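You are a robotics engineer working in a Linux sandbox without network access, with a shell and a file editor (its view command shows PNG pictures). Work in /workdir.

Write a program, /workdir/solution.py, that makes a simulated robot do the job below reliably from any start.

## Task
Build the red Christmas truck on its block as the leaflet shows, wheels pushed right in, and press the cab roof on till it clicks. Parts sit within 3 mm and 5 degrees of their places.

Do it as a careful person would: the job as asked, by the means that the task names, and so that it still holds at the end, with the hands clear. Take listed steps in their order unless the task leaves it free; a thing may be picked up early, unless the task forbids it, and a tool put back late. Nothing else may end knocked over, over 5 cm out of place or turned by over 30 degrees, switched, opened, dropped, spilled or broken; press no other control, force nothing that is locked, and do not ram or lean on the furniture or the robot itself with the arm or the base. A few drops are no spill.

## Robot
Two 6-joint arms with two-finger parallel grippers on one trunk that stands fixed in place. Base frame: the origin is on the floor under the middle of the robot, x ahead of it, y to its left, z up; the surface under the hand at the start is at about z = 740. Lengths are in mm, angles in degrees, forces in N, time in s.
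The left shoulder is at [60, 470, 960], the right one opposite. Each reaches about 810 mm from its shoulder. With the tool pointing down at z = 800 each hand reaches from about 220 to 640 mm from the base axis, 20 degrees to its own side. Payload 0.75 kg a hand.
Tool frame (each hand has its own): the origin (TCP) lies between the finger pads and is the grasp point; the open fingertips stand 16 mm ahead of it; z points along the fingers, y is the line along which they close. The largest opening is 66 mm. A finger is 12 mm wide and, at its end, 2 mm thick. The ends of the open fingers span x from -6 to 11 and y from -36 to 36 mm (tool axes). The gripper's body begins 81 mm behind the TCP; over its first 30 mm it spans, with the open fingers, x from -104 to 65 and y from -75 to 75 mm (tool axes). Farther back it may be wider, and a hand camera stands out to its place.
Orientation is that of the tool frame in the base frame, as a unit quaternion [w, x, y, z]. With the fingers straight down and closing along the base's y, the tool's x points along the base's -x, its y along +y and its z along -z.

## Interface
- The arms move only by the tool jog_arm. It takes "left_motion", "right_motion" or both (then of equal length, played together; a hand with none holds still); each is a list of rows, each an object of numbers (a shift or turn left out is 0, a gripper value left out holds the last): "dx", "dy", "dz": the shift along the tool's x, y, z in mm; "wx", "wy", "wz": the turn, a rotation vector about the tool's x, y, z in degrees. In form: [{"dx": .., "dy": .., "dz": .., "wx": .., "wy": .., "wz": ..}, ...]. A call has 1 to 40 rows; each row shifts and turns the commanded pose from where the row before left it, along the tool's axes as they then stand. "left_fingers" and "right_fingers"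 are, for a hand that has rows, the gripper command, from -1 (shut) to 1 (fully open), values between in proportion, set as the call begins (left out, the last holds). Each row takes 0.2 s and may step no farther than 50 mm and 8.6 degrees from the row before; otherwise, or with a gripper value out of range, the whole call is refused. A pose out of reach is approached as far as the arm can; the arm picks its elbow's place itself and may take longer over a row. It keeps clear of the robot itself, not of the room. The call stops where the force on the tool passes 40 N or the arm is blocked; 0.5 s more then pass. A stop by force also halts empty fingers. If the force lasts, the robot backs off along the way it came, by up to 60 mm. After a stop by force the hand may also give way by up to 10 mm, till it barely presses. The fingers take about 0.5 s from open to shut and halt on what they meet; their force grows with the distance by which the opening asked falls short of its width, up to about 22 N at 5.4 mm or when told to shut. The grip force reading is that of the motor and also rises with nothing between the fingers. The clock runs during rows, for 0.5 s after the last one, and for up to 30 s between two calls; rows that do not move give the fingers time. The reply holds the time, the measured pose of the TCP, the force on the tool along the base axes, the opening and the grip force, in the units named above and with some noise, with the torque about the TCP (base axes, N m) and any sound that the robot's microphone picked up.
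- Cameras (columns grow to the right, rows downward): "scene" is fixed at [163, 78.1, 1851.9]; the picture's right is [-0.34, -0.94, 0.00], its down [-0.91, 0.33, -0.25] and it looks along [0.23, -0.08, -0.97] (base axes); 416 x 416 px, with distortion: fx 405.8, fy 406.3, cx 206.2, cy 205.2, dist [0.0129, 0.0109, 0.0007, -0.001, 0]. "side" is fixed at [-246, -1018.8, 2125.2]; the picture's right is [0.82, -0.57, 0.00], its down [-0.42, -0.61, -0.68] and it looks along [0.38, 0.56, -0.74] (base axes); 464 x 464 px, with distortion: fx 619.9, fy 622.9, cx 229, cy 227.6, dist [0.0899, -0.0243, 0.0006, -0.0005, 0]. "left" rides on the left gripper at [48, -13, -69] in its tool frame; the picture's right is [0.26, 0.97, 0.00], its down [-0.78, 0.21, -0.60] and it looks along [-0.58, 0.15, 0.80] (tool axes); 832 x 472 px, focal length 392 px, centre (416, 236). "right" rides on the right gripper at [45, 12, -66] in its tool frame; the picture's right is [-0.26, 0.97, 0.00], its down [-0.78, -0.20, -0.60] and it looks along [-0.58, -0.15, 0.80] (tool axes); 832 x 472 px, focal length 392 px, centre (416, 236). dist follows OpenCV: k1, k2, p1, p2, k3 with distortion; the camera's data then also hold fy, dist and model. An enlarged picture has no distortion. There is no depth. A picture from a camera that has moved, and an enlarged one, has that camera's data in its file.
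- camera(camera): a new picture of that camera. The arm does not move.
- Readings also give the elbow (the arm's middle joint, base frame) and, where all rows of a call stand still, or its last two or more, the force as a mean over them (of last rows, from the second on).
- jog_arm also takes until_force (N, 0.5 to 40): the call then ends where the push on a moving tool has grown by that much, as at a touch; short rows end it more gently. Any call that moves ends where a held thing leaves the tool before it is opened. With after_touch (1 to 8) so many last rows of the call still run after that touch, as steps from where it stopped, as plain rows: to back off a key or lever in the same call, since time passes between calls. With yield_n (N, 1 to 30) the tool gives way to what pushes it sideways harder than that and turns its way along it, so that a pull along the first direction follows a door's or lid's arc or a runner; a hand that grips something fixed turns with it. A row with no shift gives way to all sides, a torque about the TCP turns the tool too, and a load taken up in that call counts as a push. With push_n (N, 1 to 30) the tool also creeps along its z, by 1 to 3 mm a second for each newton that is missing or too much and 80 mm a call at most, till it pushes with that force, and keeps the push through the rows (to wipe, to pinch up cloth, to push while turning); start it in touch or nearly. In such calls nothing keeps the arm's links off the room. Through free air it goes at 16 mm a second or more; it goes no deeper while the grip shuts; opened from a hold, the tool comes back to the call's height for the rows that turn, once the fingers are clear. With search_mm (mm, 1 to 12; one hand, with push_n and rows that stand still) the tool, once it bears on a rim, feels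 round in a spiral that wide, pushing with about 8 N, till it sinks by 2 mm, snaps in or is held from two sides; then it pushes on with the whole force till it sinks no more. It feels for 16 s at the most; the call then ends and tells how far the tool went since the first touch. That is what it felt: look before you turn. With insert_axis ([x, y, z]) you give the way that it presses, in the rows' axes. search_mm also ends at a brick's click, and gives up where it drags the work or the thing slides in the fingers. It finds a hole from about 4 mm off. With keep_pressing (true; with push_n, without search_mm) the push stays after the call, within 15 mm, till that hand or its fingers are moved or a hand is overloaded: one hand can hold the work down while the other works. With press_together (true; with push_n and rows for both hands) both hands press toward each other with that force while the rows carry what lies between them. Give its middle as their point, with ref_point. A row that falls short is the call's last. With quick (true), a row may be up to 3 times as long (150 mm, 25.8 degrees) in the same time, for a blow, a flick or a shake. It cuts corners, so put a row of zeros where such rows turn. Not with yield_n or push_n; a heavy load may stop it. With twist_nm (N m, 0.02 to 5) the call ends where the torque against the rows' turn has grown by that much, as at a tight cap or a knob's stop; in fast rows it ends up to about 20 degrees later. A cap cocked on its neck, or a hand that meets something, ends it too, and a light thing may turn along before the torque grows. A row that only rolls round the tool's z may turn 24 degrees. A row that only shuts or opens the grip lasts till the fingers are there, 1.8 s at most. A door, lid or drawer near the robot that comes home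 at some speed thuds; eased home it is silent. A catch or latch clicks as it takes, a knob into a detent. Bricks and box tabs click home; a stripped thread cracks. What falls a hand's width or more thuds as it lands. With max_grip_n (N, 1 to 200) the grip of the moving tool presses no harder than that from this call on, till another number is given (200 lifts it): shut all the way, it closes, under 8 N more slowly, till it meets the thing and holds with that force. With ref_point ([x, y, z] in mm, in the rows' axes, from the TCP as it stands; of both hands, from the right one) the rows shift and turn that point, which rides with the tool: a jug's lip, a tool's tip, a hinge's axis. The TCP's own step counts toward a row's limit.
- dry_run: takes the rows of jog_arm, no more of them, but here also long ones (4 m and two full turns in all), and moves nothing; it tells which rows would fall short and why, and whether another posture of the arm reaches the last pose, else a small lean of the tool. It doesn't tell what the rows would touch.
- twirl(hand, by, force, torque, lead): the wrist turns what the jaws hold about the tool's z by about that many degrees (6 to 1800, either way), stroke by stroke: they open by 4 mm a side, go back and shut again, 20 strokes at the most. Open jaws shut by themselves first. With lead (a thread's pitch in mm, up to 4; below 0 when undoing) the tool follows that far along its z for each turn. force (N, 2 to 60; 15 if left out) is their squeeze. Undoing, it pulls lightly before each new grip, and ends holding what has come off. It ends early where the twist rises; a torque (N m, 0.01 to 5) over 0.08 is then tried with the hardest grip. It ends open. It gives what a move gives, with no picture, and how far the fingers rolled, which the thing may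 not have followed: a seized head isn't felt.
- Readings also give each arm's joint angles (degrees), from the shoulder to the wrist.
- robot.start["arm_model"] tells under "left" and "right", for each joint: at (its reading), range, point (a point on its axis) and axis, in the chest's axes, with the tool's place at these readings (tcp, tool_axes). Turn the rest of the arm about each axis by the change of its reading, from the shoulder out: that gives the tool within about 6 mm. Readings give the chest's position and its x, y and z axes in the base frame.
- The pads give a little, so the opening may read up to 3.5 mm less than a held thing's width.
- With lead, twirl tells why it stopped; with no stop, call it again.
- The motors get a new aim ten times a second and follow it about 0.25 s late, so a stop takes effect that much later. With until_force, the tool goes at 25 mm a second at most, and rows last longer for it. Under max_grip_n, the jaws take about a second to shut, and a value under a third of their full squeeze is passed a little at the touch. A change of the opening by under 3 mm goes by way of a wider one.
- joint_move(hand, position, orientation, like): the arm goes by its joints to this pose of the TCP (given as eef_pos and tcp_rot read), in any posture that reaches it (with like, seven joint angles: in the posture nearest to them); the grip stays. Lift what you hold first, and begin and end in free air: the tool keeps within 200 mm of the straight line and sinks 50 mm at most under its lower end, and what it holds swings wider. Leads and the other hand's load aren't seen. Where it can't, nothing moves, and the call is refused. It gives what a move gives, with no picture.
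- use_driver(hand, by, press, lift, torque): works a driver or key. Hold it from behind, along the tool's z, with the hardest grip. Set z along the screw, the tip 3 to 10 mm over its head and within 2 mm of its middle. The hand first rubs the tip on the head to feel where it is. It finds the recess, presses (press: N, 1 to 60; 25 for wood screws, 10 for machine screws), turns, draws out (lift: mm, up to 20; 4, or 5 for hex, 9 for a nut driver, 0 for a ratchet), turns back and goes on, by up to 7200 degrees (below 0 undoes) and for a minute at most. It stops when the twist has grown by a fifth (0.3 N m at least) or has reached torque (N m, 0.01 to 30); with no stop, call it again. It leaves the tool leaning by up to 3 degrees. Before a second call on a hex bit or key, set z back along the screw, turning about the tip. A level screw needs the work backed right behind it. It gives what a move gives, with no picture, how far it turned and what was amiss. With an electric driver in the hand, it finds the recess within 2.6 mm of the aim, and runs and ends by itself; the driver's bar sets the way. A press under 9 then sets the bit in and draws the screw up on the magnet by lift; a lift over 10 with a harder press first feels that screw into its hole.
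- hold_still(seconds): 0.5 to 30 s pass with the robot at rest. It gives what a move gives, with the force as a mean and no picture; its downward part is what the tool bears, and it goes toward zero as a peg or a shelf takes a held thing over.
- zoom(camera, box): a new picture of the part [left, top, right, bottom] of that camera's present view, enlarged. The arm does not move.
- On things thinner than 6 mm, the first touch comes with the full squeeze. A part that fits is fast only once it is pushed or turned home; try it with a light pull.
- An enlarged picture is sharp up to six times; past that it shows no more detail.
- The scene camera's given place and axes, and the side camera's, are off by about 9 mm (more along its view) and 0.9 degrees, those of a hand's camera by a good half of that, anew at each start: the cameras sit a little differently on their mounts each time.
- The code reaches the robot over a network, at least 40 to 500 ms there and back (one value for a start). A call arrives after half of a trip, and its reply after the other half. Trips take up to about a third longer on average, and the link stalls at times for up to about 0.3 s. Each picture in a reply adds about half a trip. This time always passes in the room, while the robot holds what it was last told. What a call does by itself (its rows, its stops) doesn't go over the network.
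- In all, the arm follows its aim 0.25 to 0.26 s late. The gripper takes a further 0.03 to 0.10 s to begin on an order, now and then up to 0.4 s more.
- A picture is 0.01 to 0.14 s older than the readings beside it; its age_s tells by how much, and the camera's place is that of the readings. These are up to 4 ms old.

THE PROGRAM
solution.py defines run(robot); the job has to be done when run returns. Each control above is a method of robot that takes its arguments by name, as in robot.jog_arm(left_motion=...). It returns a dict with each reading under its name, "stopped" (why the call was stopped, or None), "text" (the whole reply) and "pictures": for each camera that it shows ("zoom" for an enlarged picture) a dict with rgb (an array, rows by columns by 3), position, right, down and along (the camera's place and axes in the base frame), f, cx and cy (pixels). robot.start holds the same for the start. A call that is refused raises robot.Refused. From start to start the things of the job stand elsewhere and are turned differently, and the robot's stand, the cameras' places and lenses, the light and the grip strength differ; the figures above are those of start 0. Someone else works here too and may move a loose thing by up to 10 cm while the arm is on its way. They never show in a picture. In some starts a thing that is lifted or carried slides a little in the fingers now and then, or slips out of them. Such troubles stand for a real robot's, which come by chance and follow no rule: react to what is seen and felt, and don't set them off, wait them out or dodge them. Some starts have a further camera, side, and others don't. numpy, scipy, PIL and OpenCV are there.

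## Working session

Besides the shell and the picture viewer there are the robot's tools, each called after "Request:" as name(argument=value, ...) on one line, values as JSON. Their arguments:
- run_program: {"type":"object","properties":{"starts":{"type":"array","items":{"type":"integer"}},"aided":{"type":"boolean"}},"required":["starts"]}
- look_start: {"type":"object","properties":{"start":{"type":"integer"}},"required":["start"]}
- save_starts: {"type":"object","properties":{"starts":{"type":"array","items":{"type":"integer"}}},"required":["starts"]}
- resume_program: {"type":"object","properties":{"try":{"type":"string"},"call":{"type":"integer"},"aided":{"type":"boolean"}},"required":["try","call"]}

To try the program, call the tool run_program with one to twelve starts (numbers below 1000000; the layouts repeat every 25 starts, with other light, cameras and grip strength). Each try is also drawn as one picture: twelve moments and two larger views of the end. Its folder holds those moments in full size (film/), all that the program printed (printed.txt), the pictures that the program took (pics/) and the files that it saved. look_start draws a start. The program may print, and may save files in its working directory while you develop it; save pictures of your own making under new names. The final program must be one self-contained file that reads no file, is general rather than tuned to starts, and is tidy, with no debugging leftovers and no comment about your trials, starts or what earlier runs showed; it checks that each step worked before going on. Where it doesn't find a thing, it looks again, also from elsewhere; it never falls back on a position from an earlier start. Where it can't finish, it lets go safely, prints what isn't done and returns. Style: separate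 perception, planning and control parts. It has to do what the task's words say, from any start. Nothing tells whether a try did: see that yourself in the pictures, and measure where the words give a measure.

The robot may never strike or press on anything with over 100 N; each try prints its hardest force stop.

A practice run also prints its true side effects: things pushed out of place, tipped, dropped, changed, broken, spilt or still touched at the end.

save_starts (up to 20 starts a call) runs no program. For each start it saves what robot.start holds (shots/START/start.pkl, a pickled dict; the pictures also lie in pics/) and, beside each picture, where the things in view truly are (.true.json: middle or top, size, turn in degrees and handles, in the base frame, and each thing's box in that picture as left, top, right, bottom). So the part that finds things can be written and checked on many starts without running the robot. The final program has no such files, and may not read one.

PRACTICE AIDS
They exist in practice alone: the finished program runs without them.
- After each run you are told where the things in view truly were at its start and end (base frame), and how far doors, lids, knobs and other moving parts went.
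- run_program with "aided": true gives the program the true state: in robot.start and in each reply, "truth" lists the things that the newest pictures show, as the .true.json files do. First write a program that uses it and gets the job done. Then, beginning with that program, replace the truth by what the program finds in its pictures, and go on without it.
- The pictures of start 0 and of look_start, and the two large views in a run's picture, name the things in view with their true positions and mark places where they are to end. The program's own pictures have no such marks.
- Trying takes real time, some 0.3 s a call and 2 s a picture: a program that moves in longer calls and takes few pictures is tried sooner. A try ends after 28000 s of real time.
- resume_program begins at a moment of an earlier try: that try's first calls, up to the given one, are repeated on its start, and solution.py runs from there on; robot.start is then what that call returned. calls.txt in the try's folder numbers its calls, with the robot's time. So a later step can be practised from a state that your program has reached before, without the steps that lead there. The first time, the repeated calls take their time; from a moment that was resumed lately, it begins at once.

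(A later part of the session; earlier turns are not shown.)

```bash
cd /workdir && cat src/28_kinds.py src/60_control.py && cat dev/sv.py dev/fake.py
```

```text
PAD = np.array([3.9, 0, 13])
WIDEST = 66.0
DECK = 36.0
LEANS = tuple(range(-70, 71, 10))
FINE_LEANS = tuple(range(-65, 66, 5))
ALL_ROUND = tuple(range(-180, 180, 15))
SKEWS, ASKEW = (-5, 0, 5), (0, -10, 10, -20, 20)


def pinches(points, closing, width, leans=LEANS, skews=(0,), cost=0.0, up=Z, depth=0.0):
    """Ways to grip across `closing` at these points: (tool pose in the part, width, cost).

    The tool comes from `up`, leans about the closing line and is skewed out of square with it.
    The point lies `depth` behind the pads.
    """
    out = []
    for point, lean, skew, side in itertools.product(points, leans, skews, (1, -1)):
        z = rot(lean * closing) @ -up
        tool = pose(point, np.stack([np.cross(side * closing, z), side * closing, z], 1))
        out.append((tool @ turn(skew * X) @ pose(depth * Z - PAD), width, cost + 0.25 * abs(skew)))
    return out


class Kind:
    """One sort of part: its shape, the turns that leave it the same, its grips and its rests.

    `grips` has a row for each way to hold it and a column for each of those turns. A thin part
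    squares itself up between the pads, so `takes` adds columns in which it is taken askew. A
    rest is the part's own direction that points up, with a cost for putting it down like that.
    `button` is where a fingertip may press it home.
    """

    def __init__(self, name, shape, axis, folds, grips, rests, button, askew=(0,)):
        self.name, self.shape, self.axis, self.rests, self.button = name, shape, axis, rests, button
        self.is_round = folds > 2
        self.guides = ([shape.high * axis] if axis is Y else
                       [(0.7 * x, 0.5 * y, shape.low[2]) for x, y, _ in (shape.low, shape.high)])
        self.twins = np.array([turn(axis * 360 * k / folds) for k in range(folds)])
        tools, self.widths, self.costs = (np.array(column) for column in zip(*grips))
        self.grips = self.twins @ tools[:, None]
        self.takes = np.hstack([self.grips @ pose(PAD, rot(skew * X)) @ pose(-PAD) for skew in askew])
        self.take_costs = np.repeat(0.4 * np.abs(askew), folds)


def wheel_kind():
    grips = pinches([(0, -8.5, 0)], X, 46, leans=range(-90, 91, 10), depth=3)
    grips = [(tool, width, 4 * abs(tool[1, 2] - 0.4)) for tool, width, _ in grips]
    return Kind("wheel", wheel_shape(), Y, 24, grips, [(Z, 2), (Y, 0)], (0, -15, 0))


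def hood_kind():
    grips = (pinches([(-28, 0, 19)], Y, 50, cost=1)
             + pinches([(0, 0, 27.5)], Y, 49, leans=(-10, 0, 10), cost=8))
    return Kind("hood", hood_shape(), Z, 2, grips, [(Z, 0)], (0, 0, 37.5), (0, -10, 10))


def cab_kind():
    grips = (pinches([(0, 0, 55)], X, 56, leans=ALL_ROUND)
             + pinches([(0, y, 55) for y in (-22, 22)], X, 56, cost=3))
    return Kind("cab", cab_shape(), Z, 2, grips, [(Z, 0)], (0, 0, 80), (0, -10, 10))


def roof_kind():
    grips = (pinches([(0, 0, 8)], X, 57.4, leans=ALL_ROUND)
             + pinches([(0, 25, 8)], X, 57.4, cost=3))
    return Kind("roof", roof_shape(), Z, 2, grips, [(Z, 0)], (0, 0, 14))


def plate_kind(name, shape):
    half, top = shape.high[1:]
    corners = [(0, y, top - 5) for y in (7 - half, 0, half - 7)]
    grips = (pinches(corners, X, 5.8, leans=FINE_LEANS, skews=SKEWS)
             + pinches([(0, 0, top - 6)], Y, 2 * half, skews=(-10, 0, 10), cost=1))
    return Kind(name, shape, Z, 1, grips, [(X, 0), (-X, 0), (Z, 2)], (0, 0, top))


def bed_side_kind():
    grips = pinches([(0, -15, 5)], X, 62.5, leans=range(20, 71, 10), cost=8)
    for x in (-50, -38, 0, 38, 50):
        grips += pinches([(x, 0, 26 if x else 30)], Y, 13.8, leans=FINE_LEANS, skews=SKEWS,
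                         cost=(x / 45) ** 2)
    return Kind("bed side", bed_side_shape(), Z, 1, grips, [(Z, 0)], (0, 0, 34), ASKEW)


def rail_kind():
    grips = (pinches([(42, 3, 31)], X, 9.6, leans=range(-70, -19, 10), cost=8)
             + pinches([(42, -3, 31)], X, 9.6, leans=range(20, 71, 10), cost=8)
             + pinches([(42, 0, 25)], Y, 11.6, leans=FINE_LEANS, skews=SKEWS, cost=1))
    for x in (0, 26):
        grips += pinches([(x, 0, 24)], Y, 5.8, leans=FINE_LEANS, skews=SKEWS, cost=x / 50)
    return Kind("stake rail", rail_shape(), Z, 2, grips, [(Z, 2), (Y, 0)], (0, 0, 29), ASKEW)


def tree_kind():
    grips = (pinches([(0, 0, 50)], X, 33, leans=range(0, 121, 10), depth=5)
             + pinches([(0, 0, 74)], X, 25, leans=range(0, 121, 10), depth=5, cost=1))
    return Kind("tree", tree_shape(), Z, 24, grips, [(Z, 0)], None)


KINDS = (WHEEL, CAB, HOOD, ROOF, GRILLE, BED_SIDE, TAILGATE, TREE, RAIL) = (
    wheel_kind(), cab_kind(), hood_kind(), roof_kind(), plate_kind("grille", grille_shape()),
    bed_side_kind(), plate_kind("tailgate", tailgate_shape()), tree_kind(), rail_kind())
PRESS_FORCES = {WHEEL: 6, ROOF: 14}
WEIGHTS = {CAB: 2.6, HOOD: 0.9, ROOF: 0.5, BED_SIDE: 0.4}
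HOLDERS = {GRILLE: [pose((-25, 245, 2))], TAILGATE: [pose((45, 260, 2))],
           RAIL: [pose((100, y, 16)) for y in (195, -195)], TREE: [pose((130, y, 2)) for y in (265, -265)]}
FRONT_FENCE, TOWING_PEG = np.array([-147.4, 0, 10]), np.array([-64, 0, 4])


class Seat(Frame):
    """A part's place on the truck. The part goes in along `way`, guided for the last `depth`."""

    def __init__(self, name, kind, local, chassis, depth, on=None):
        super().__init__(local, chassis)
        self.name, self.kind, self.depth, self.on = name, kind, depth, on
        self.on_host = None if on is None else inv(on.local) @ local
        self.part, self.is_done, self.presses = None, False, 0

    @property
    def way(self):
        return self.pose[:3, :3] @ (Y if self.kind is WHEEL else -Z)

    def expect_sliding(self):
        """The part has been let go or pressed, so it may be anywhere between where it was and home."""
        part, (proud, _, turned) = self.part, self.misfit(self.part.pose)
        part.pose = pose(0.7 * proud * self.way) @ part.pose
        slide = np.r_[self.way @ part.pose[:3, :3], 0, 0, 0] * (0.8 + 0.4 * abs(proud))
        part.spread = part.spread + np.outer(slide, slide)
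        part.loosen(0.6, 0.3, 1 + 0.7 * turned, 1)

    def misfit(self, where):
        """For a part at this pose: how far it stands proud, how far aside, and how far turned."""
        local, middle = inv(self.pose) @ where, self.kind.shape.middle
        offset = apply(where, middle) - apply(self.pose, middle)
        if self.kind.is_round:
            turned = angle(local[:3, :3] @ self.kind.axis, self.kind.axis)
        else:
            turned = norm(rotvec(local @ self.kind.twins), axis=1).min()
        return -offset @ self.way, norm(np.cross(offset, self.way)), turned


def truck_seats(chassis):
    """The seats in the order of the leaflet."""
    sides = (("left", 1, rot(180 * Z)), ("right", -1, np.eye(3)))
    wheels = [Seat(f"{end} {name} wheel", WHEEL, pose((x, 42 * sign, -9), facing), chassis, 22)
              for name, sign, facing in sides for end, x in (("front", -82), ("rear", 72))]
    cab = Seat("cab", CAB, pose((-17, 0, 0)), chassis, 12)
    beds = [Seat(f"{name} bed side", BED_SIDE, pose((72, 35 * sign, 0), facing), chassis, 12)
            for name, sign, facing in sides]
    return [*wheels, cab, Seat("hood", HOOD, pose((-82, 0, 0)), chassis, 12),
            Seat("roof", ROOF, pose((-17, 0, 72)), chassis, 8, on=cab),
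            Seat("grille", GRILLE, pose((-122, 0, -10)), chassis, 10), *beds,
            Seat("tailgate", TAILGATE, pose((122, 0, -10)), chassis, 10),
            Seat("rear tree", TREE, pose((98, 0, -9)), chassis, 9),
            Seat("front tree", TREE, pose((46, 0, -9)), chassis, 9),
            *[Seat(f"{name} stake rail", RAIL, bed.local @ pose(34 * Z), chassis, 12, on=bed)
              for (name, _, _), bed in zip(sides, beds)]]


# ======================================================================================
# Control
# ======================================================================================

class Mishap(Exception):
    """A step went wrong; the message tells how."""


def sag_and_friction(chain, joints):
    """By how much each joint's command must lead it to bear the arm, and how much more to move it."""
    waist, shoulder, elbow = joints[:3] * RAD
    tool = chain.forward(joints)
    outward = tool[:2, 2] @ (np.cos(waist), np.sin(waist))
    on_elbow = 3.38 * np.sin(shoulder + elbow) + 0.75 * outward
    on_shoulder = 5.85 * np.sin(shoulder) + on_elbow
    on_wrist = chain.axes(joints)[1][3:] @ np.cross(tool[:3, 2], Z)
    return (np.r_[0, -0.166 * on_shoulder, -0.14 * on_elbow, on_wrist * (0.58, 0.15, 0)],
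            np.array([0.1, 0.2 + 0.08 * abs(on_shoulder), 0.24, 0.03, 0.03, 0.06]))


class Arm:
    """Moves one hand so that its soft joints end up where they are wanted."""

    FAR_OFF = 9
    ROW = ("dx", "dy", "dz", "wx", "wy", "wz")
    GIVE = 1 / np.array([43, 265, 227, 78, 90, 10.4]) / RAD

    def __init__(self, robot, world, hand):
        self.robot, self.world, self.hand = robot, world, hand
        self.reply = robot.start
        self.aim, self.aim_is_known = None, False
        self.extra_lead, self.trim = np.zeros((2, 6)), np.zeros(6)
        self.wanted = hand.joints
        self.heard_click = False

    def _give(self, joints, force, point=(0, 0, 0)):
        """The lead of each joint with which a point of the tool exerts this force."""
        force = force @ self.hand.model.forward(joints)[:3, :3]
        jacobian = self.hand.chain.jacobian(joints)
        return self.GIVE * (force @ jacobian[:3] / RAD + np.cross(point, force) @ jacobian[3:]) / 1000

    def _lead(self, joints, sense):
        sag, friction = sag_and_friction(self.hand.chain, joints)
        if self.hand.held:
            load = self._give(joints, WEIGHTS.get(self.hand.held.kind, 0.2) * Z)
            sag, friction = sag + load, friction + np.abs(load) * (0, 0.55, 0.2, 0, 0, 0)
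        falling, rising = self.extra_lead
        return sag + sense * friction + (rising + falling) / 2 + sense * (rising - falling) / 2

    def _take(self, reply):
        self.reply = reply
        for hand in self.world.hands:
            hand.take(reply)
        self.heard_click |= bool(re.search(r"heard:.*(snap|click)", reply["text"]))
        if reply["stopped"]:
            self.aim_is_known, self.wanted = False, self.hand.joints
            raise Mishap(f"the {self.hand.side} arm was stopped: {reply['stopped']}")

    def _anchor(self):
        """Rows are relative, so the robot's commanded pose is first set to a known one."""
        hand = self.hand
        self.aim = hand.chain.forward(hand.joints + self._lead(hand.joints, 0))
        quaternion = np.roll(Rotation.from_matrix(self.aim[:3, :3]).as_quat(), 1)
        try:
            reply = self.robot.joint_move(hand=hand.side, position=self.aim[:3, 3].tolist(),
                                          orientation=quaternion.tolist(),
                                          like=list(self.reply[f"{hand.side}_joint angles"]))
            self.aim_is_known = not reply["stopped"]
        except self.robot.Refused:
            pass

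    def _rows(self, commands):
        for target in self.hand.chain.forward(np.array(commands)):
            distance, turning = gap(self.aim, target)
            for left in range(int(max(distance / 46, turning / 8.3)) + 1, 0, -1):
                twist = twist_between(self.aim, target) / left
                twist = np.r_[twist[:3].round(1), twist[3:].round(2)]
                self.aim = twisted(self.aim, twist)
                yield dict(zip(self.ROW, twist.tolist()))

    def _jog(self, rows, opening=None, **options):
        side = self.hand.side
        if opening is not None:
            options[f"{side}_fingers"] = float(np.clip(2 * opening / WIDEST - 1, -1, 1))
        for first in range(0, len(rows), 40):
            self._take(self.robot.jog_arm(**{f"{side}_motion": rows[first:first + 40]}, **options))

    def follow(self, postures, opening=None, free=True, exact=False, start=None):
        """Runs through these joint readings, one to a row. A free move refines the leads.

        The first row takes up the friction and the last one lets some of it go. The robot ignores
        what is left of an aim below a millimetre, so an exact move shakes the roll all along,
        which makes it work each aim out afresh.
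        """
        if not self.aim_is_known:
            self._anchor()
        if free:
            self.trim = np.zeros(6)
        postures = np.vstack([self.hand.joints if start is None else start, postures])
        self.wanted = postures[-1]
        senses = np.clip(np.diff(postures, axis=0) / 0.01, -1, 1)
        commands = [joints + self._lead(joints, sense) for joints, sense in zip(postures, [senses[0], *senses])]
        commands += commands[-1:] * (round(np.interp(self.wanted[2], (25, 50), (9, 3))) if exact else 1)
        commands += [self.wanted + self._lead(self.wanted, (0.7, 0.5, 0.7, 1, 1, 1) * senses[-1])]
        commands = np.array(commands) + self.trim
        if exact:
            commands[:-1, 5] += 1.3 * (-1) ** np.arange(len(commands) - 1)
        self._jog(list(self._rows(commands)), opening)
        if free and self.miss() > self.FAR_OFF:
            self.aim_is_known = False
        elif free and exact:
            miss = np.clip(self.wanted - self.hand.joints, -0.4, 0.4)
            share = (0.3 + 0.15 * np.outer((-1, 1), senses[-1])) * np.abs(senses[-1])
            self.extra_lead = np.clip(self.extra_lead + share * miss, -0.6, 0.6)

    def miss(self):
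        return gap(self.hand.model.forward(self.wanted), self.hand.tool.pose)[0]

    def travel(self, route, opening=None):
        """Follows a planned route at a brisk pace that eases off at both ends."""
        fine = np.vstack([np.linspace(a, b, int(np.abs(b - a).max()) + 2)
                          for a, b in zip(route, route[1:])])
        tools = self.hand.chain.forward(fine)
        twists = twist_between(tools[:-1], tools[1:])
        run = np.r_[0, np.cumsum(np.maximum(norm(twists[:, :3], axis=1) / 34, norm(twists[:, 3:], axis=1) / 7))]
        pace = np.ones(int(run[-1]) + 3)
        pace[[0, -1]] = 0.4
        marks = np.cumsum(pace) * run[-1] / pace.sum()
        self.follow(np.stack([np.interp(marks, run, column) for column in fine.T], 1), opening)

    def postures(self, tools):
        if np.ndim(tools) == 3:
            return np.array([self.postures(tool) for tool in tools])
        joints, spare = self.hand.model.inverse(tools, ease=True)
        if spare < -1:
            raise Mishap(f"the {self.hand.side} arm can't reach")
        return joints

    def line(self, goal, step=10, opening=None, free=True, exact=False):
        """Moves the tool straight to a pose."""
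        here = self.hand.tool.pose
        distance, turning = gap(here, goal)
        count = int(max(distance / step, turning / (0.5 * step))) + 1
        self.follow(self.postures([blend(here, goal, (k + 1) / count) for k in range(count)]),
                    opening, free, exact)

    def land(self, goal, way, points):
        """Brings these points of the tool in line with their goals, as seen along `way`.

        Short run-ups set the joints' friction; the wrist, which has none, trims what is left.
        """
        hand = self.hand
        joints, back = self.postures([goal, pose(-3 * way) @ goal])
        least = (0.15, 0.15, 0.15, 0.3, 0.3, 0.5)
        run_up = np.where(joints > back, 1, -1) * np.maximum(np.abs(joints - back), least)
        self.wanted = joints

        def miss():
            offset = apply(hand.tool.pose, points) - apply(goal, points)
            return offset - np.outer(offset @ way, way)

        for _ in range(3):
            self.follow([joints - run_up, joints - 1.2 * run_up, joints - run_up / 2, joints], exact=True)
            if norm(miss(), axis=1).max() < 1.2 and abs(self.lag(way)) < 1.5:
                break
        for _ in range(2):
            if norm(miss(), axis=1).max() > 0.3:
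                nudged = hand.model.forward(hand.joints + 0.1 * np.eye(6)[3:])
                slopes = (apply_all(nudged, points) - apply(hand.tool.pose, points)) / 0.1
                slopes = (slopes - 0.7 * (slopes @ way)[..., None] * way).reshape(3, -1)
                self.trim[3:] -= np.linalg.solve(slopes @ slopes.T + 0.6 * np.eye(3), slopes @ miss().ravel())
                self.follow([joints], free=False, exact=True, start=joints - 0.006 * np.sign(run_up))

    def lag(self, way):
        return (self.hand.model.forward(self.wanted) - self.hand.tool.pose)[:3, 3] @ way

    def creep(self, goal, lag=4, exact=False):
        """Goes on to a pose in short stages. Tells whether it got there without being held up."""
        start = self.hand.model.forward(self.wanted)
        distance = gap(start, goal)[0]
        stages = int(distance / 10) + 1
        rows = int(distance / stages / (1.1 if exact else 2.5)) + 1
        for shares in np.linspace(0, 1, rows * stages + 1)[1:].reshape(stages, rows):
            self.follow(self.postures([blend(start, goal, share) for share in shares]),
                        free=False, exact=exact, start=self.wanted)
            if self.lag(unit(goal[:3, 3] - start[:3, 3])) > lag:
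                return False
        return True

    def push(self, force, point):
        """Leans on what a point of the tool touches, through the give of the joints, and eases off."""
        joints = self.hand.joints
        lead = self._give(joints, force, point)
        self.follow([joints + share * lead for share in (0.4, 0.8, 1)], free=False)
        self.relax()

    def drag(self, shift, down=0, most=30):
        """Slides what the fingers bear on, with as much force as it takes, up to `most`."""
        goal, opening, force = pose(shift) @ self.hand.tool.pose, self.hand.opening, -down * Z
        while abs(self.hand.opening - opening) < 3 and norm(force) < most:
            left = (goal - self.hand.tool.pose)[:3, 3] * (1, 1, 0)
            if left @ unit(shift) < 5:
                break
            stage = pose(left * (min(1, 7 / norm(left)) - 1)) @ goal
            joints = self.postures(stage)
            self.follow(np.linspace(self.wanted, joints + self._give(joints, force, PAD), 3)[1:],
                        free=False, start=self.wanted)
            force = force + 0.2 * (stage - self.hand.tool.pose)[:3, 3] * (1, 1, 0)
        self.follow(np.linspace(self.wanted, self.hand.joints, 3)[1:], free=False, start=self.wanted)

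    def relax(self):
        self.follow([self.hand.joints], free=False)

    def set_fingers(self, opening, rows=2, **options):
        self._jog([{"dx": 0.0}] * rows, opening, **options)

    def grip(self):
        self.set_fingers(0, max_grip_n=8)
        self.set_fingers(0, 1, max_grip_n=200)
# offline survey test: python dev/sv.py RUNDIR...
__name__='x'; exec(open('/workdir/dev/plan.py').read())
class R:
    def __init__(s,D): s.D=D; s.k=0
    def camera(s,camera): return {'pictures':{'scene':s.D['scene']}}
    def zoom(s,camera,box):
        T=s.D['tiles']; s.k+=1; return {'pictures':{'zoom':T[(s.k-1)%len(T)]}}
def report(W,truth):
    c=[t for t in truth if t['name']=='radiator grille'][0]['centre']; K=np.array([c[0]+25,c[1]-245,749]); out=[]; used=set()
    for t in truth:
        if t['name'] not in NAMES: continue
        P=[p for p in W.parts if p.kind is NAMES[t['name']]]; c=t['centre']-K
        p=min(P,key=lambda p:norm(p.middle-c)) if P else None
        if p is None or norm(p.middle-c)>30: out.append(f"MISS {t['name']} {c} t{t['tilt']}"); continue
        used.add(p); tl=angle(p.pose[:3,2],Z); yaw=np.degrees(np.arctan2(p.pose[1,0],p.pose[0,0])); n=len(p.kind.twins)
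        if p.kind is WHEEL: tl=abs(90-angle(p.pose[:3,1],Z)); yaw=np.degrees(np.arctan2(p.pose[1,1],p.pose[0,1]))-90; n=1
        dy=(yaw-t['yaw']+180/n)%(360/n)-180/n if p.kind is not TREE and t['tilt']<20 else 0
        if norm(p.middle-c)>3 or abs(tl-t['tilt'])>4 or abs(dy)>4 or p.match<.6: out.append(f"{p.name} {p.match:.2f} d{(p.middle-c).round()} t{tl:.0f}/{t['tilt']:.0f} y{dy:.0f}")
    out+=[f'FALSE {p.name} {p.middle.round()} {p.match:.2f}' for p in W.parts if p not in used]
    return re.sub(r'\.? +',' ',f"base{(W.platform.local[:3,3]+K).round()} "+'; '.join(out))
ims=[]
import os
if os.environ.get('V'):
    _b=Finder._best
    def _(s,k,P):
        r=_b(s,k,P)
        if k.name in os.environ['V']: print(' ',k.name,len(P),f'{r[0]:.2f}',r[1] and r[1].middle.round(),r[1] and r[1].pose[2,:3].round(1))
        return r
    Finder._best=_
    _s=Finder._seeds
    def _(q,k):
        if k.name in os.environ['V']:
            e=q.evidence(np.bincount(k.shape.skin(5)[2]).argmax()); im=np.dstack([127+60*e[0],127+60*e[1],127+60*e[1]])*(.5+.5*q.on_bench[...,None]); ims.append(cv2.resize(im,(700,620)))
            cv2.imwrite('/tmp/a.png',np.hstack(ims))
        return _s(q,k)
    Finder._seeds=_
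for d in sum((sorted(glob.glob(f'/workdir/runs/{a}')) for a in sys.argv[1:]),[]):
    D=pickle.load(open(d+'/d.pkl','rb')); s=int(d.split('start')[-1]); W=World(D['start']); S=Surveyor(R(D),W); V=[]
    for h in W.hands: h.bodies=[]
    f=S._find_parts; S._find_parts=lambda v:(V.append(v),f(v)); t0=time.time(); ok=S.find_board()
    print(s,ok,S.robot.k,f'{time.time()-t0:.0f}s',report(W,truth_of(s)),flush=True)
    F=Fit(V,W.parts+[W.leaflet,W.divider],W.things,{Frame():[1]*6}); F.trace(300); [o.find_edges(3) for o in F.outlines]
    im=overlay(V[0],F.outlines,1); cv2.imwrite(f'/tmp/sv{s}.png',im[...,::-1])
# smoke test: ideal robot, no vision
import sys,os,pickle
S=int(sys.argv[1]); os.makedirs(f'/tmp/fake_start{S}',exist_ok=True); os.chdir(f'/tmp/fake_start{S}')
exec(compile(open('/workdir/solution.py').read(),'/workdir/solution.py','exec'))
class R:
    class Refused(Exception): pass
    def __init__(s):
        s.start=pickle.load(open(f'/workdir/shots/{S}/start.pkl','rb')); s.r=dict(s.start); s.r.update(text='',stopped=None,time=0); s.H={k:Hand(k,s.start,Frame()) for k in('left','right')}; s.cmd={}
    def put(s,k):
        c=s.H[k].chain; q=c.inverse(s.cmd[k])[0]; T=c.forward(q-sag_and_friction(c,q)[0])
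        s.r[k+'_eef_pos']=T[:3,3]; s.r[k+'_tcp_rot']=np.roll(Rotation.from_matrix(T[:3,:3]).as_quat(),1); s.r['time']+=.9; return dict(s.r)
    def joint_move(s,hand,position,orientation,like):
        s.cmd[hand]=pose(position,Rotation.from_quat(np.roll(orientation,-1)).as_matrix()); return s.put(hand)
    def jog_arm(s,**a):
        k='left' if 'left_motion' in a else 'right'
        for r in a[k+'_motion']: s.cmd[k]=twisted(s.cmd[k],np.array([r.get(n,0) for n in Arm.ROW])); s.r['time']+=.2
        if k+'_fingers' in a: s.r[k+'_grip_width']=max((a[k+'_fingers']+1)*33,G['w'] if 'max_grip_n' in a else 0)
        return s.put(k)
G={'w':40}
_sf=sag_and_friction
def sag_and_friction(c,q): a,b=_sf(c,q); return 0*a,0*b
def look(s,h,sub=None):
    for b in (sub,s.world.chassis):
        if b: b.spread=np.eye(6)*.01
    if getattr(sub,'seat',None): sub.pose=sub.seat.pose
    return True
Arm._give=lambda *a:np.zeros(6)
Arm.push=lambda *a:0
Eyes.look=look
_p=Worker.pick
def pick(s,p,c): G['w']=c.width; _p(s,p,c); G['w']=40
Worker.pick=pick
run(R()); print(os.popen('grep -c . log.txt; grep -E "==|MISHAP|PRESS|END" log.txt | cut -c1-130 | uniq -f1 | head -24').read())
```

```bash
cd /workdir && cat dev/ed.py && cat dev/plan.py | head -40 && python - <<'E'
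import json,glob,numpy as np
for s in range(25):
    f=glob.glob(f'shots/{s}/pics/*scene*.true.json')[0]; T=json.load(open(f)); T=T if isinstance(T,list) else T['things']
    g=[t for t in T if t['name']=='radiator grille']
    if not g: print(s,'nogrille'); continue
    c=g[0]['centre']; K=np.array([c[0]+25,c[1]-245,749])
    o=[(t['name'][:9],(t['centre']-K).round().astype(int).tolist()) for t in T if 'centre' in t and max(t.get('size',[999]))<125 and ((t['centre']-K)[0]<-150 or abs((t['centre']-K)[1])>290) and (t['centre']-K)[0]<280 and abs((t['centre']-K)[1])<450]
    if K[0]>450: print(s,K[:2].round(),o)
E
```

```text
import glob
def ed(n,*pairs):
    f=glob.glob(f'/workdir/src/{n}_*.py')[0] if isinstance(n,int) else n; s=open(f).read()
    for a,b in zip(pairs[::2],pairs[1::2]):
        if isinstance(a,tuple):
            assert s.count(a[0])==1,(f,a[0],s.count(a[0])); i=s.index(a[0]); j=s.index(a[1],i+1) if a[1] else len(s); s=s[:i]+b+s[j:]
        else:
            assert s.count(a)==1,(f,a,s.count(a)); s=s.replace(a,b)
    open(f,'w').write(s)
exec(open('/workdir/dev/lib.py').read())
NAMES={'truck wheel':WHEEL,'bed side':BED_SIDE,'stake rail':RAIL,'little fir tree':TREE,'truck hood':HOOD,'truck cab':CAB,'radiator grille':GRILLE,'tailgate':TAILGATE,'cab roof':ROOF}
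def truth_of(s):
    T={}
    for f in glob.glob(f'/workdir/shots/{s%25}/pics/*.true.json'):
        for t in json.load(open(f))['things']: T[t['name'],tuple(t['centre'])]=t
    return list(T.values())
def fill(W,truth):
    c=[t for t in truth if t['name']=='radiator grille'][0]['centre']; K=np.array([c[0]+25,c[1]-245,749])
    W.place_robot(pose(-K))
    for t in truth:
        if t['name'] in NAMES and t['tilt']==0:
            k=NAMES[t['name']]; T=pose(np.array(t['centre'])-K,rot((0,0,t['yaw'])))@pose(-k.shape.middle)
            T[2,3]+=t['foot_top_z'][0]-749-apply(T,k.shape.corners)[:,2].min(); W.parts.append(Part(k,T))
    return K
def describe(c,seat=None):
    T=c.goal@c.place_grip; q,sp=c.hand.model.inverse(T)
    return f"{c.hand.side[0]} w{c.width:.0f} tilt{angle(T[:3,2],-Z):.0f} gaze{angle(T[:3,:3]@c.hand.camera.local[:3,2],-Z):.0f} skew{min(angle(np.abs(c.place_grip[:3,1]),a) for a in (X,Y)):.0f} spare{sp:.0f} at{apply(c.place_grip,PAD).round()}"+(f" short{gap(c.goal,seat.pose)[0]:.0f}/{gap(c.goal,seat.pose)[1]:.0f}" if seat else '')
if __name__=='__main__':
  for s in map(int,sys.argv[1:]):
    S=pickle.load(open(f'/workdir/shots/{s}/start.pkl','rb')); W=World(S); K=fill(W,truth_of(s)); PL=[Planner(h) for h in W.hands]; print('==',s,K)
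    for seat in W.seats:
        t0=time.time(); c=[p for p in W.parts if p.kind is seat.kind and p.seat is None]
        if not c: p=Part(seat.kind,seat.pose); p.seat=seat; W.parts.append(p); continue
        p=min(c,key=lambda p:norm(p.middle-seat.pose[:3,3]*(1,4,1)))
        cost,cs=plan_carries(PL,Relief([b for b in W.things if b is not p]),p,seat)
        if cost>10: print(f'{seat.name:18} {cost:5.1f} {time.time()-t0:.1f}s',' | '.join(describe(c,seat if c is cs[-1] else None) for c in cs or []))
        p.pose=seat.pose; p.seat=seat
2 [475.  50.] [('stake rai', [116, -336, 4]), ('cab roof', [-151, -266, 7])]
4 [525.   0.] [('little fi', [191, 299, 41]), ('truck whe', [-178, -131, 13])]
6 [475.   0.] [('stake rai', [162, -325, 13]), ('cab roof', [-153, -244, 7])]
7 [525.  50.] [('little fi', [190, 298, 41]), ('truck whe', [-169, -179, 22]), ('stake rai', [163, -301, 13]), ('little fi', [51, -296, 50])]
8 [525. -50.] [('truck whe', [-160, -130, 22]), ('stake rai', [201, -321, 13])]
9 [475. -50.] [('little fi', [106, 299, 50])]
10 [475. -50.] [('little fi', [187, 298, 41]), ('stake rai', [-103, -321, 13]), ('cab roof', [-155, -221, 7])]
11 [475. -50.] [('truck whe', [-190, 142, 13]), ('cab roof', [-156, -273, 7])]
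13 [525. -50.] [('truck whe', [-166, 94, 22]), ('little fi', [151, 302, 50]), ('truck whe', [-152, -135, 22])]
15 [475.  50.] [('little fi', [210, 299, 41])]
17 [475. 100.] [('little fi', [147, -405, 8]), ('cab roof', [-156, -252, 7])]
19 [525.   0.] [('stake rai', [215, -317, 4]), ('little fi', [93, -294, 50])]
20 [475.  50.] [('cab roof', [-157, -203, 7])]
21 [475. -50.] [('stake rai', [145, -317, 13])]
24 [475.   0.] [('stake rai', [200, 321, 0]), ('little fi', [174, -334, 41]), ('cab roof', [-160, -228, 7])]
```

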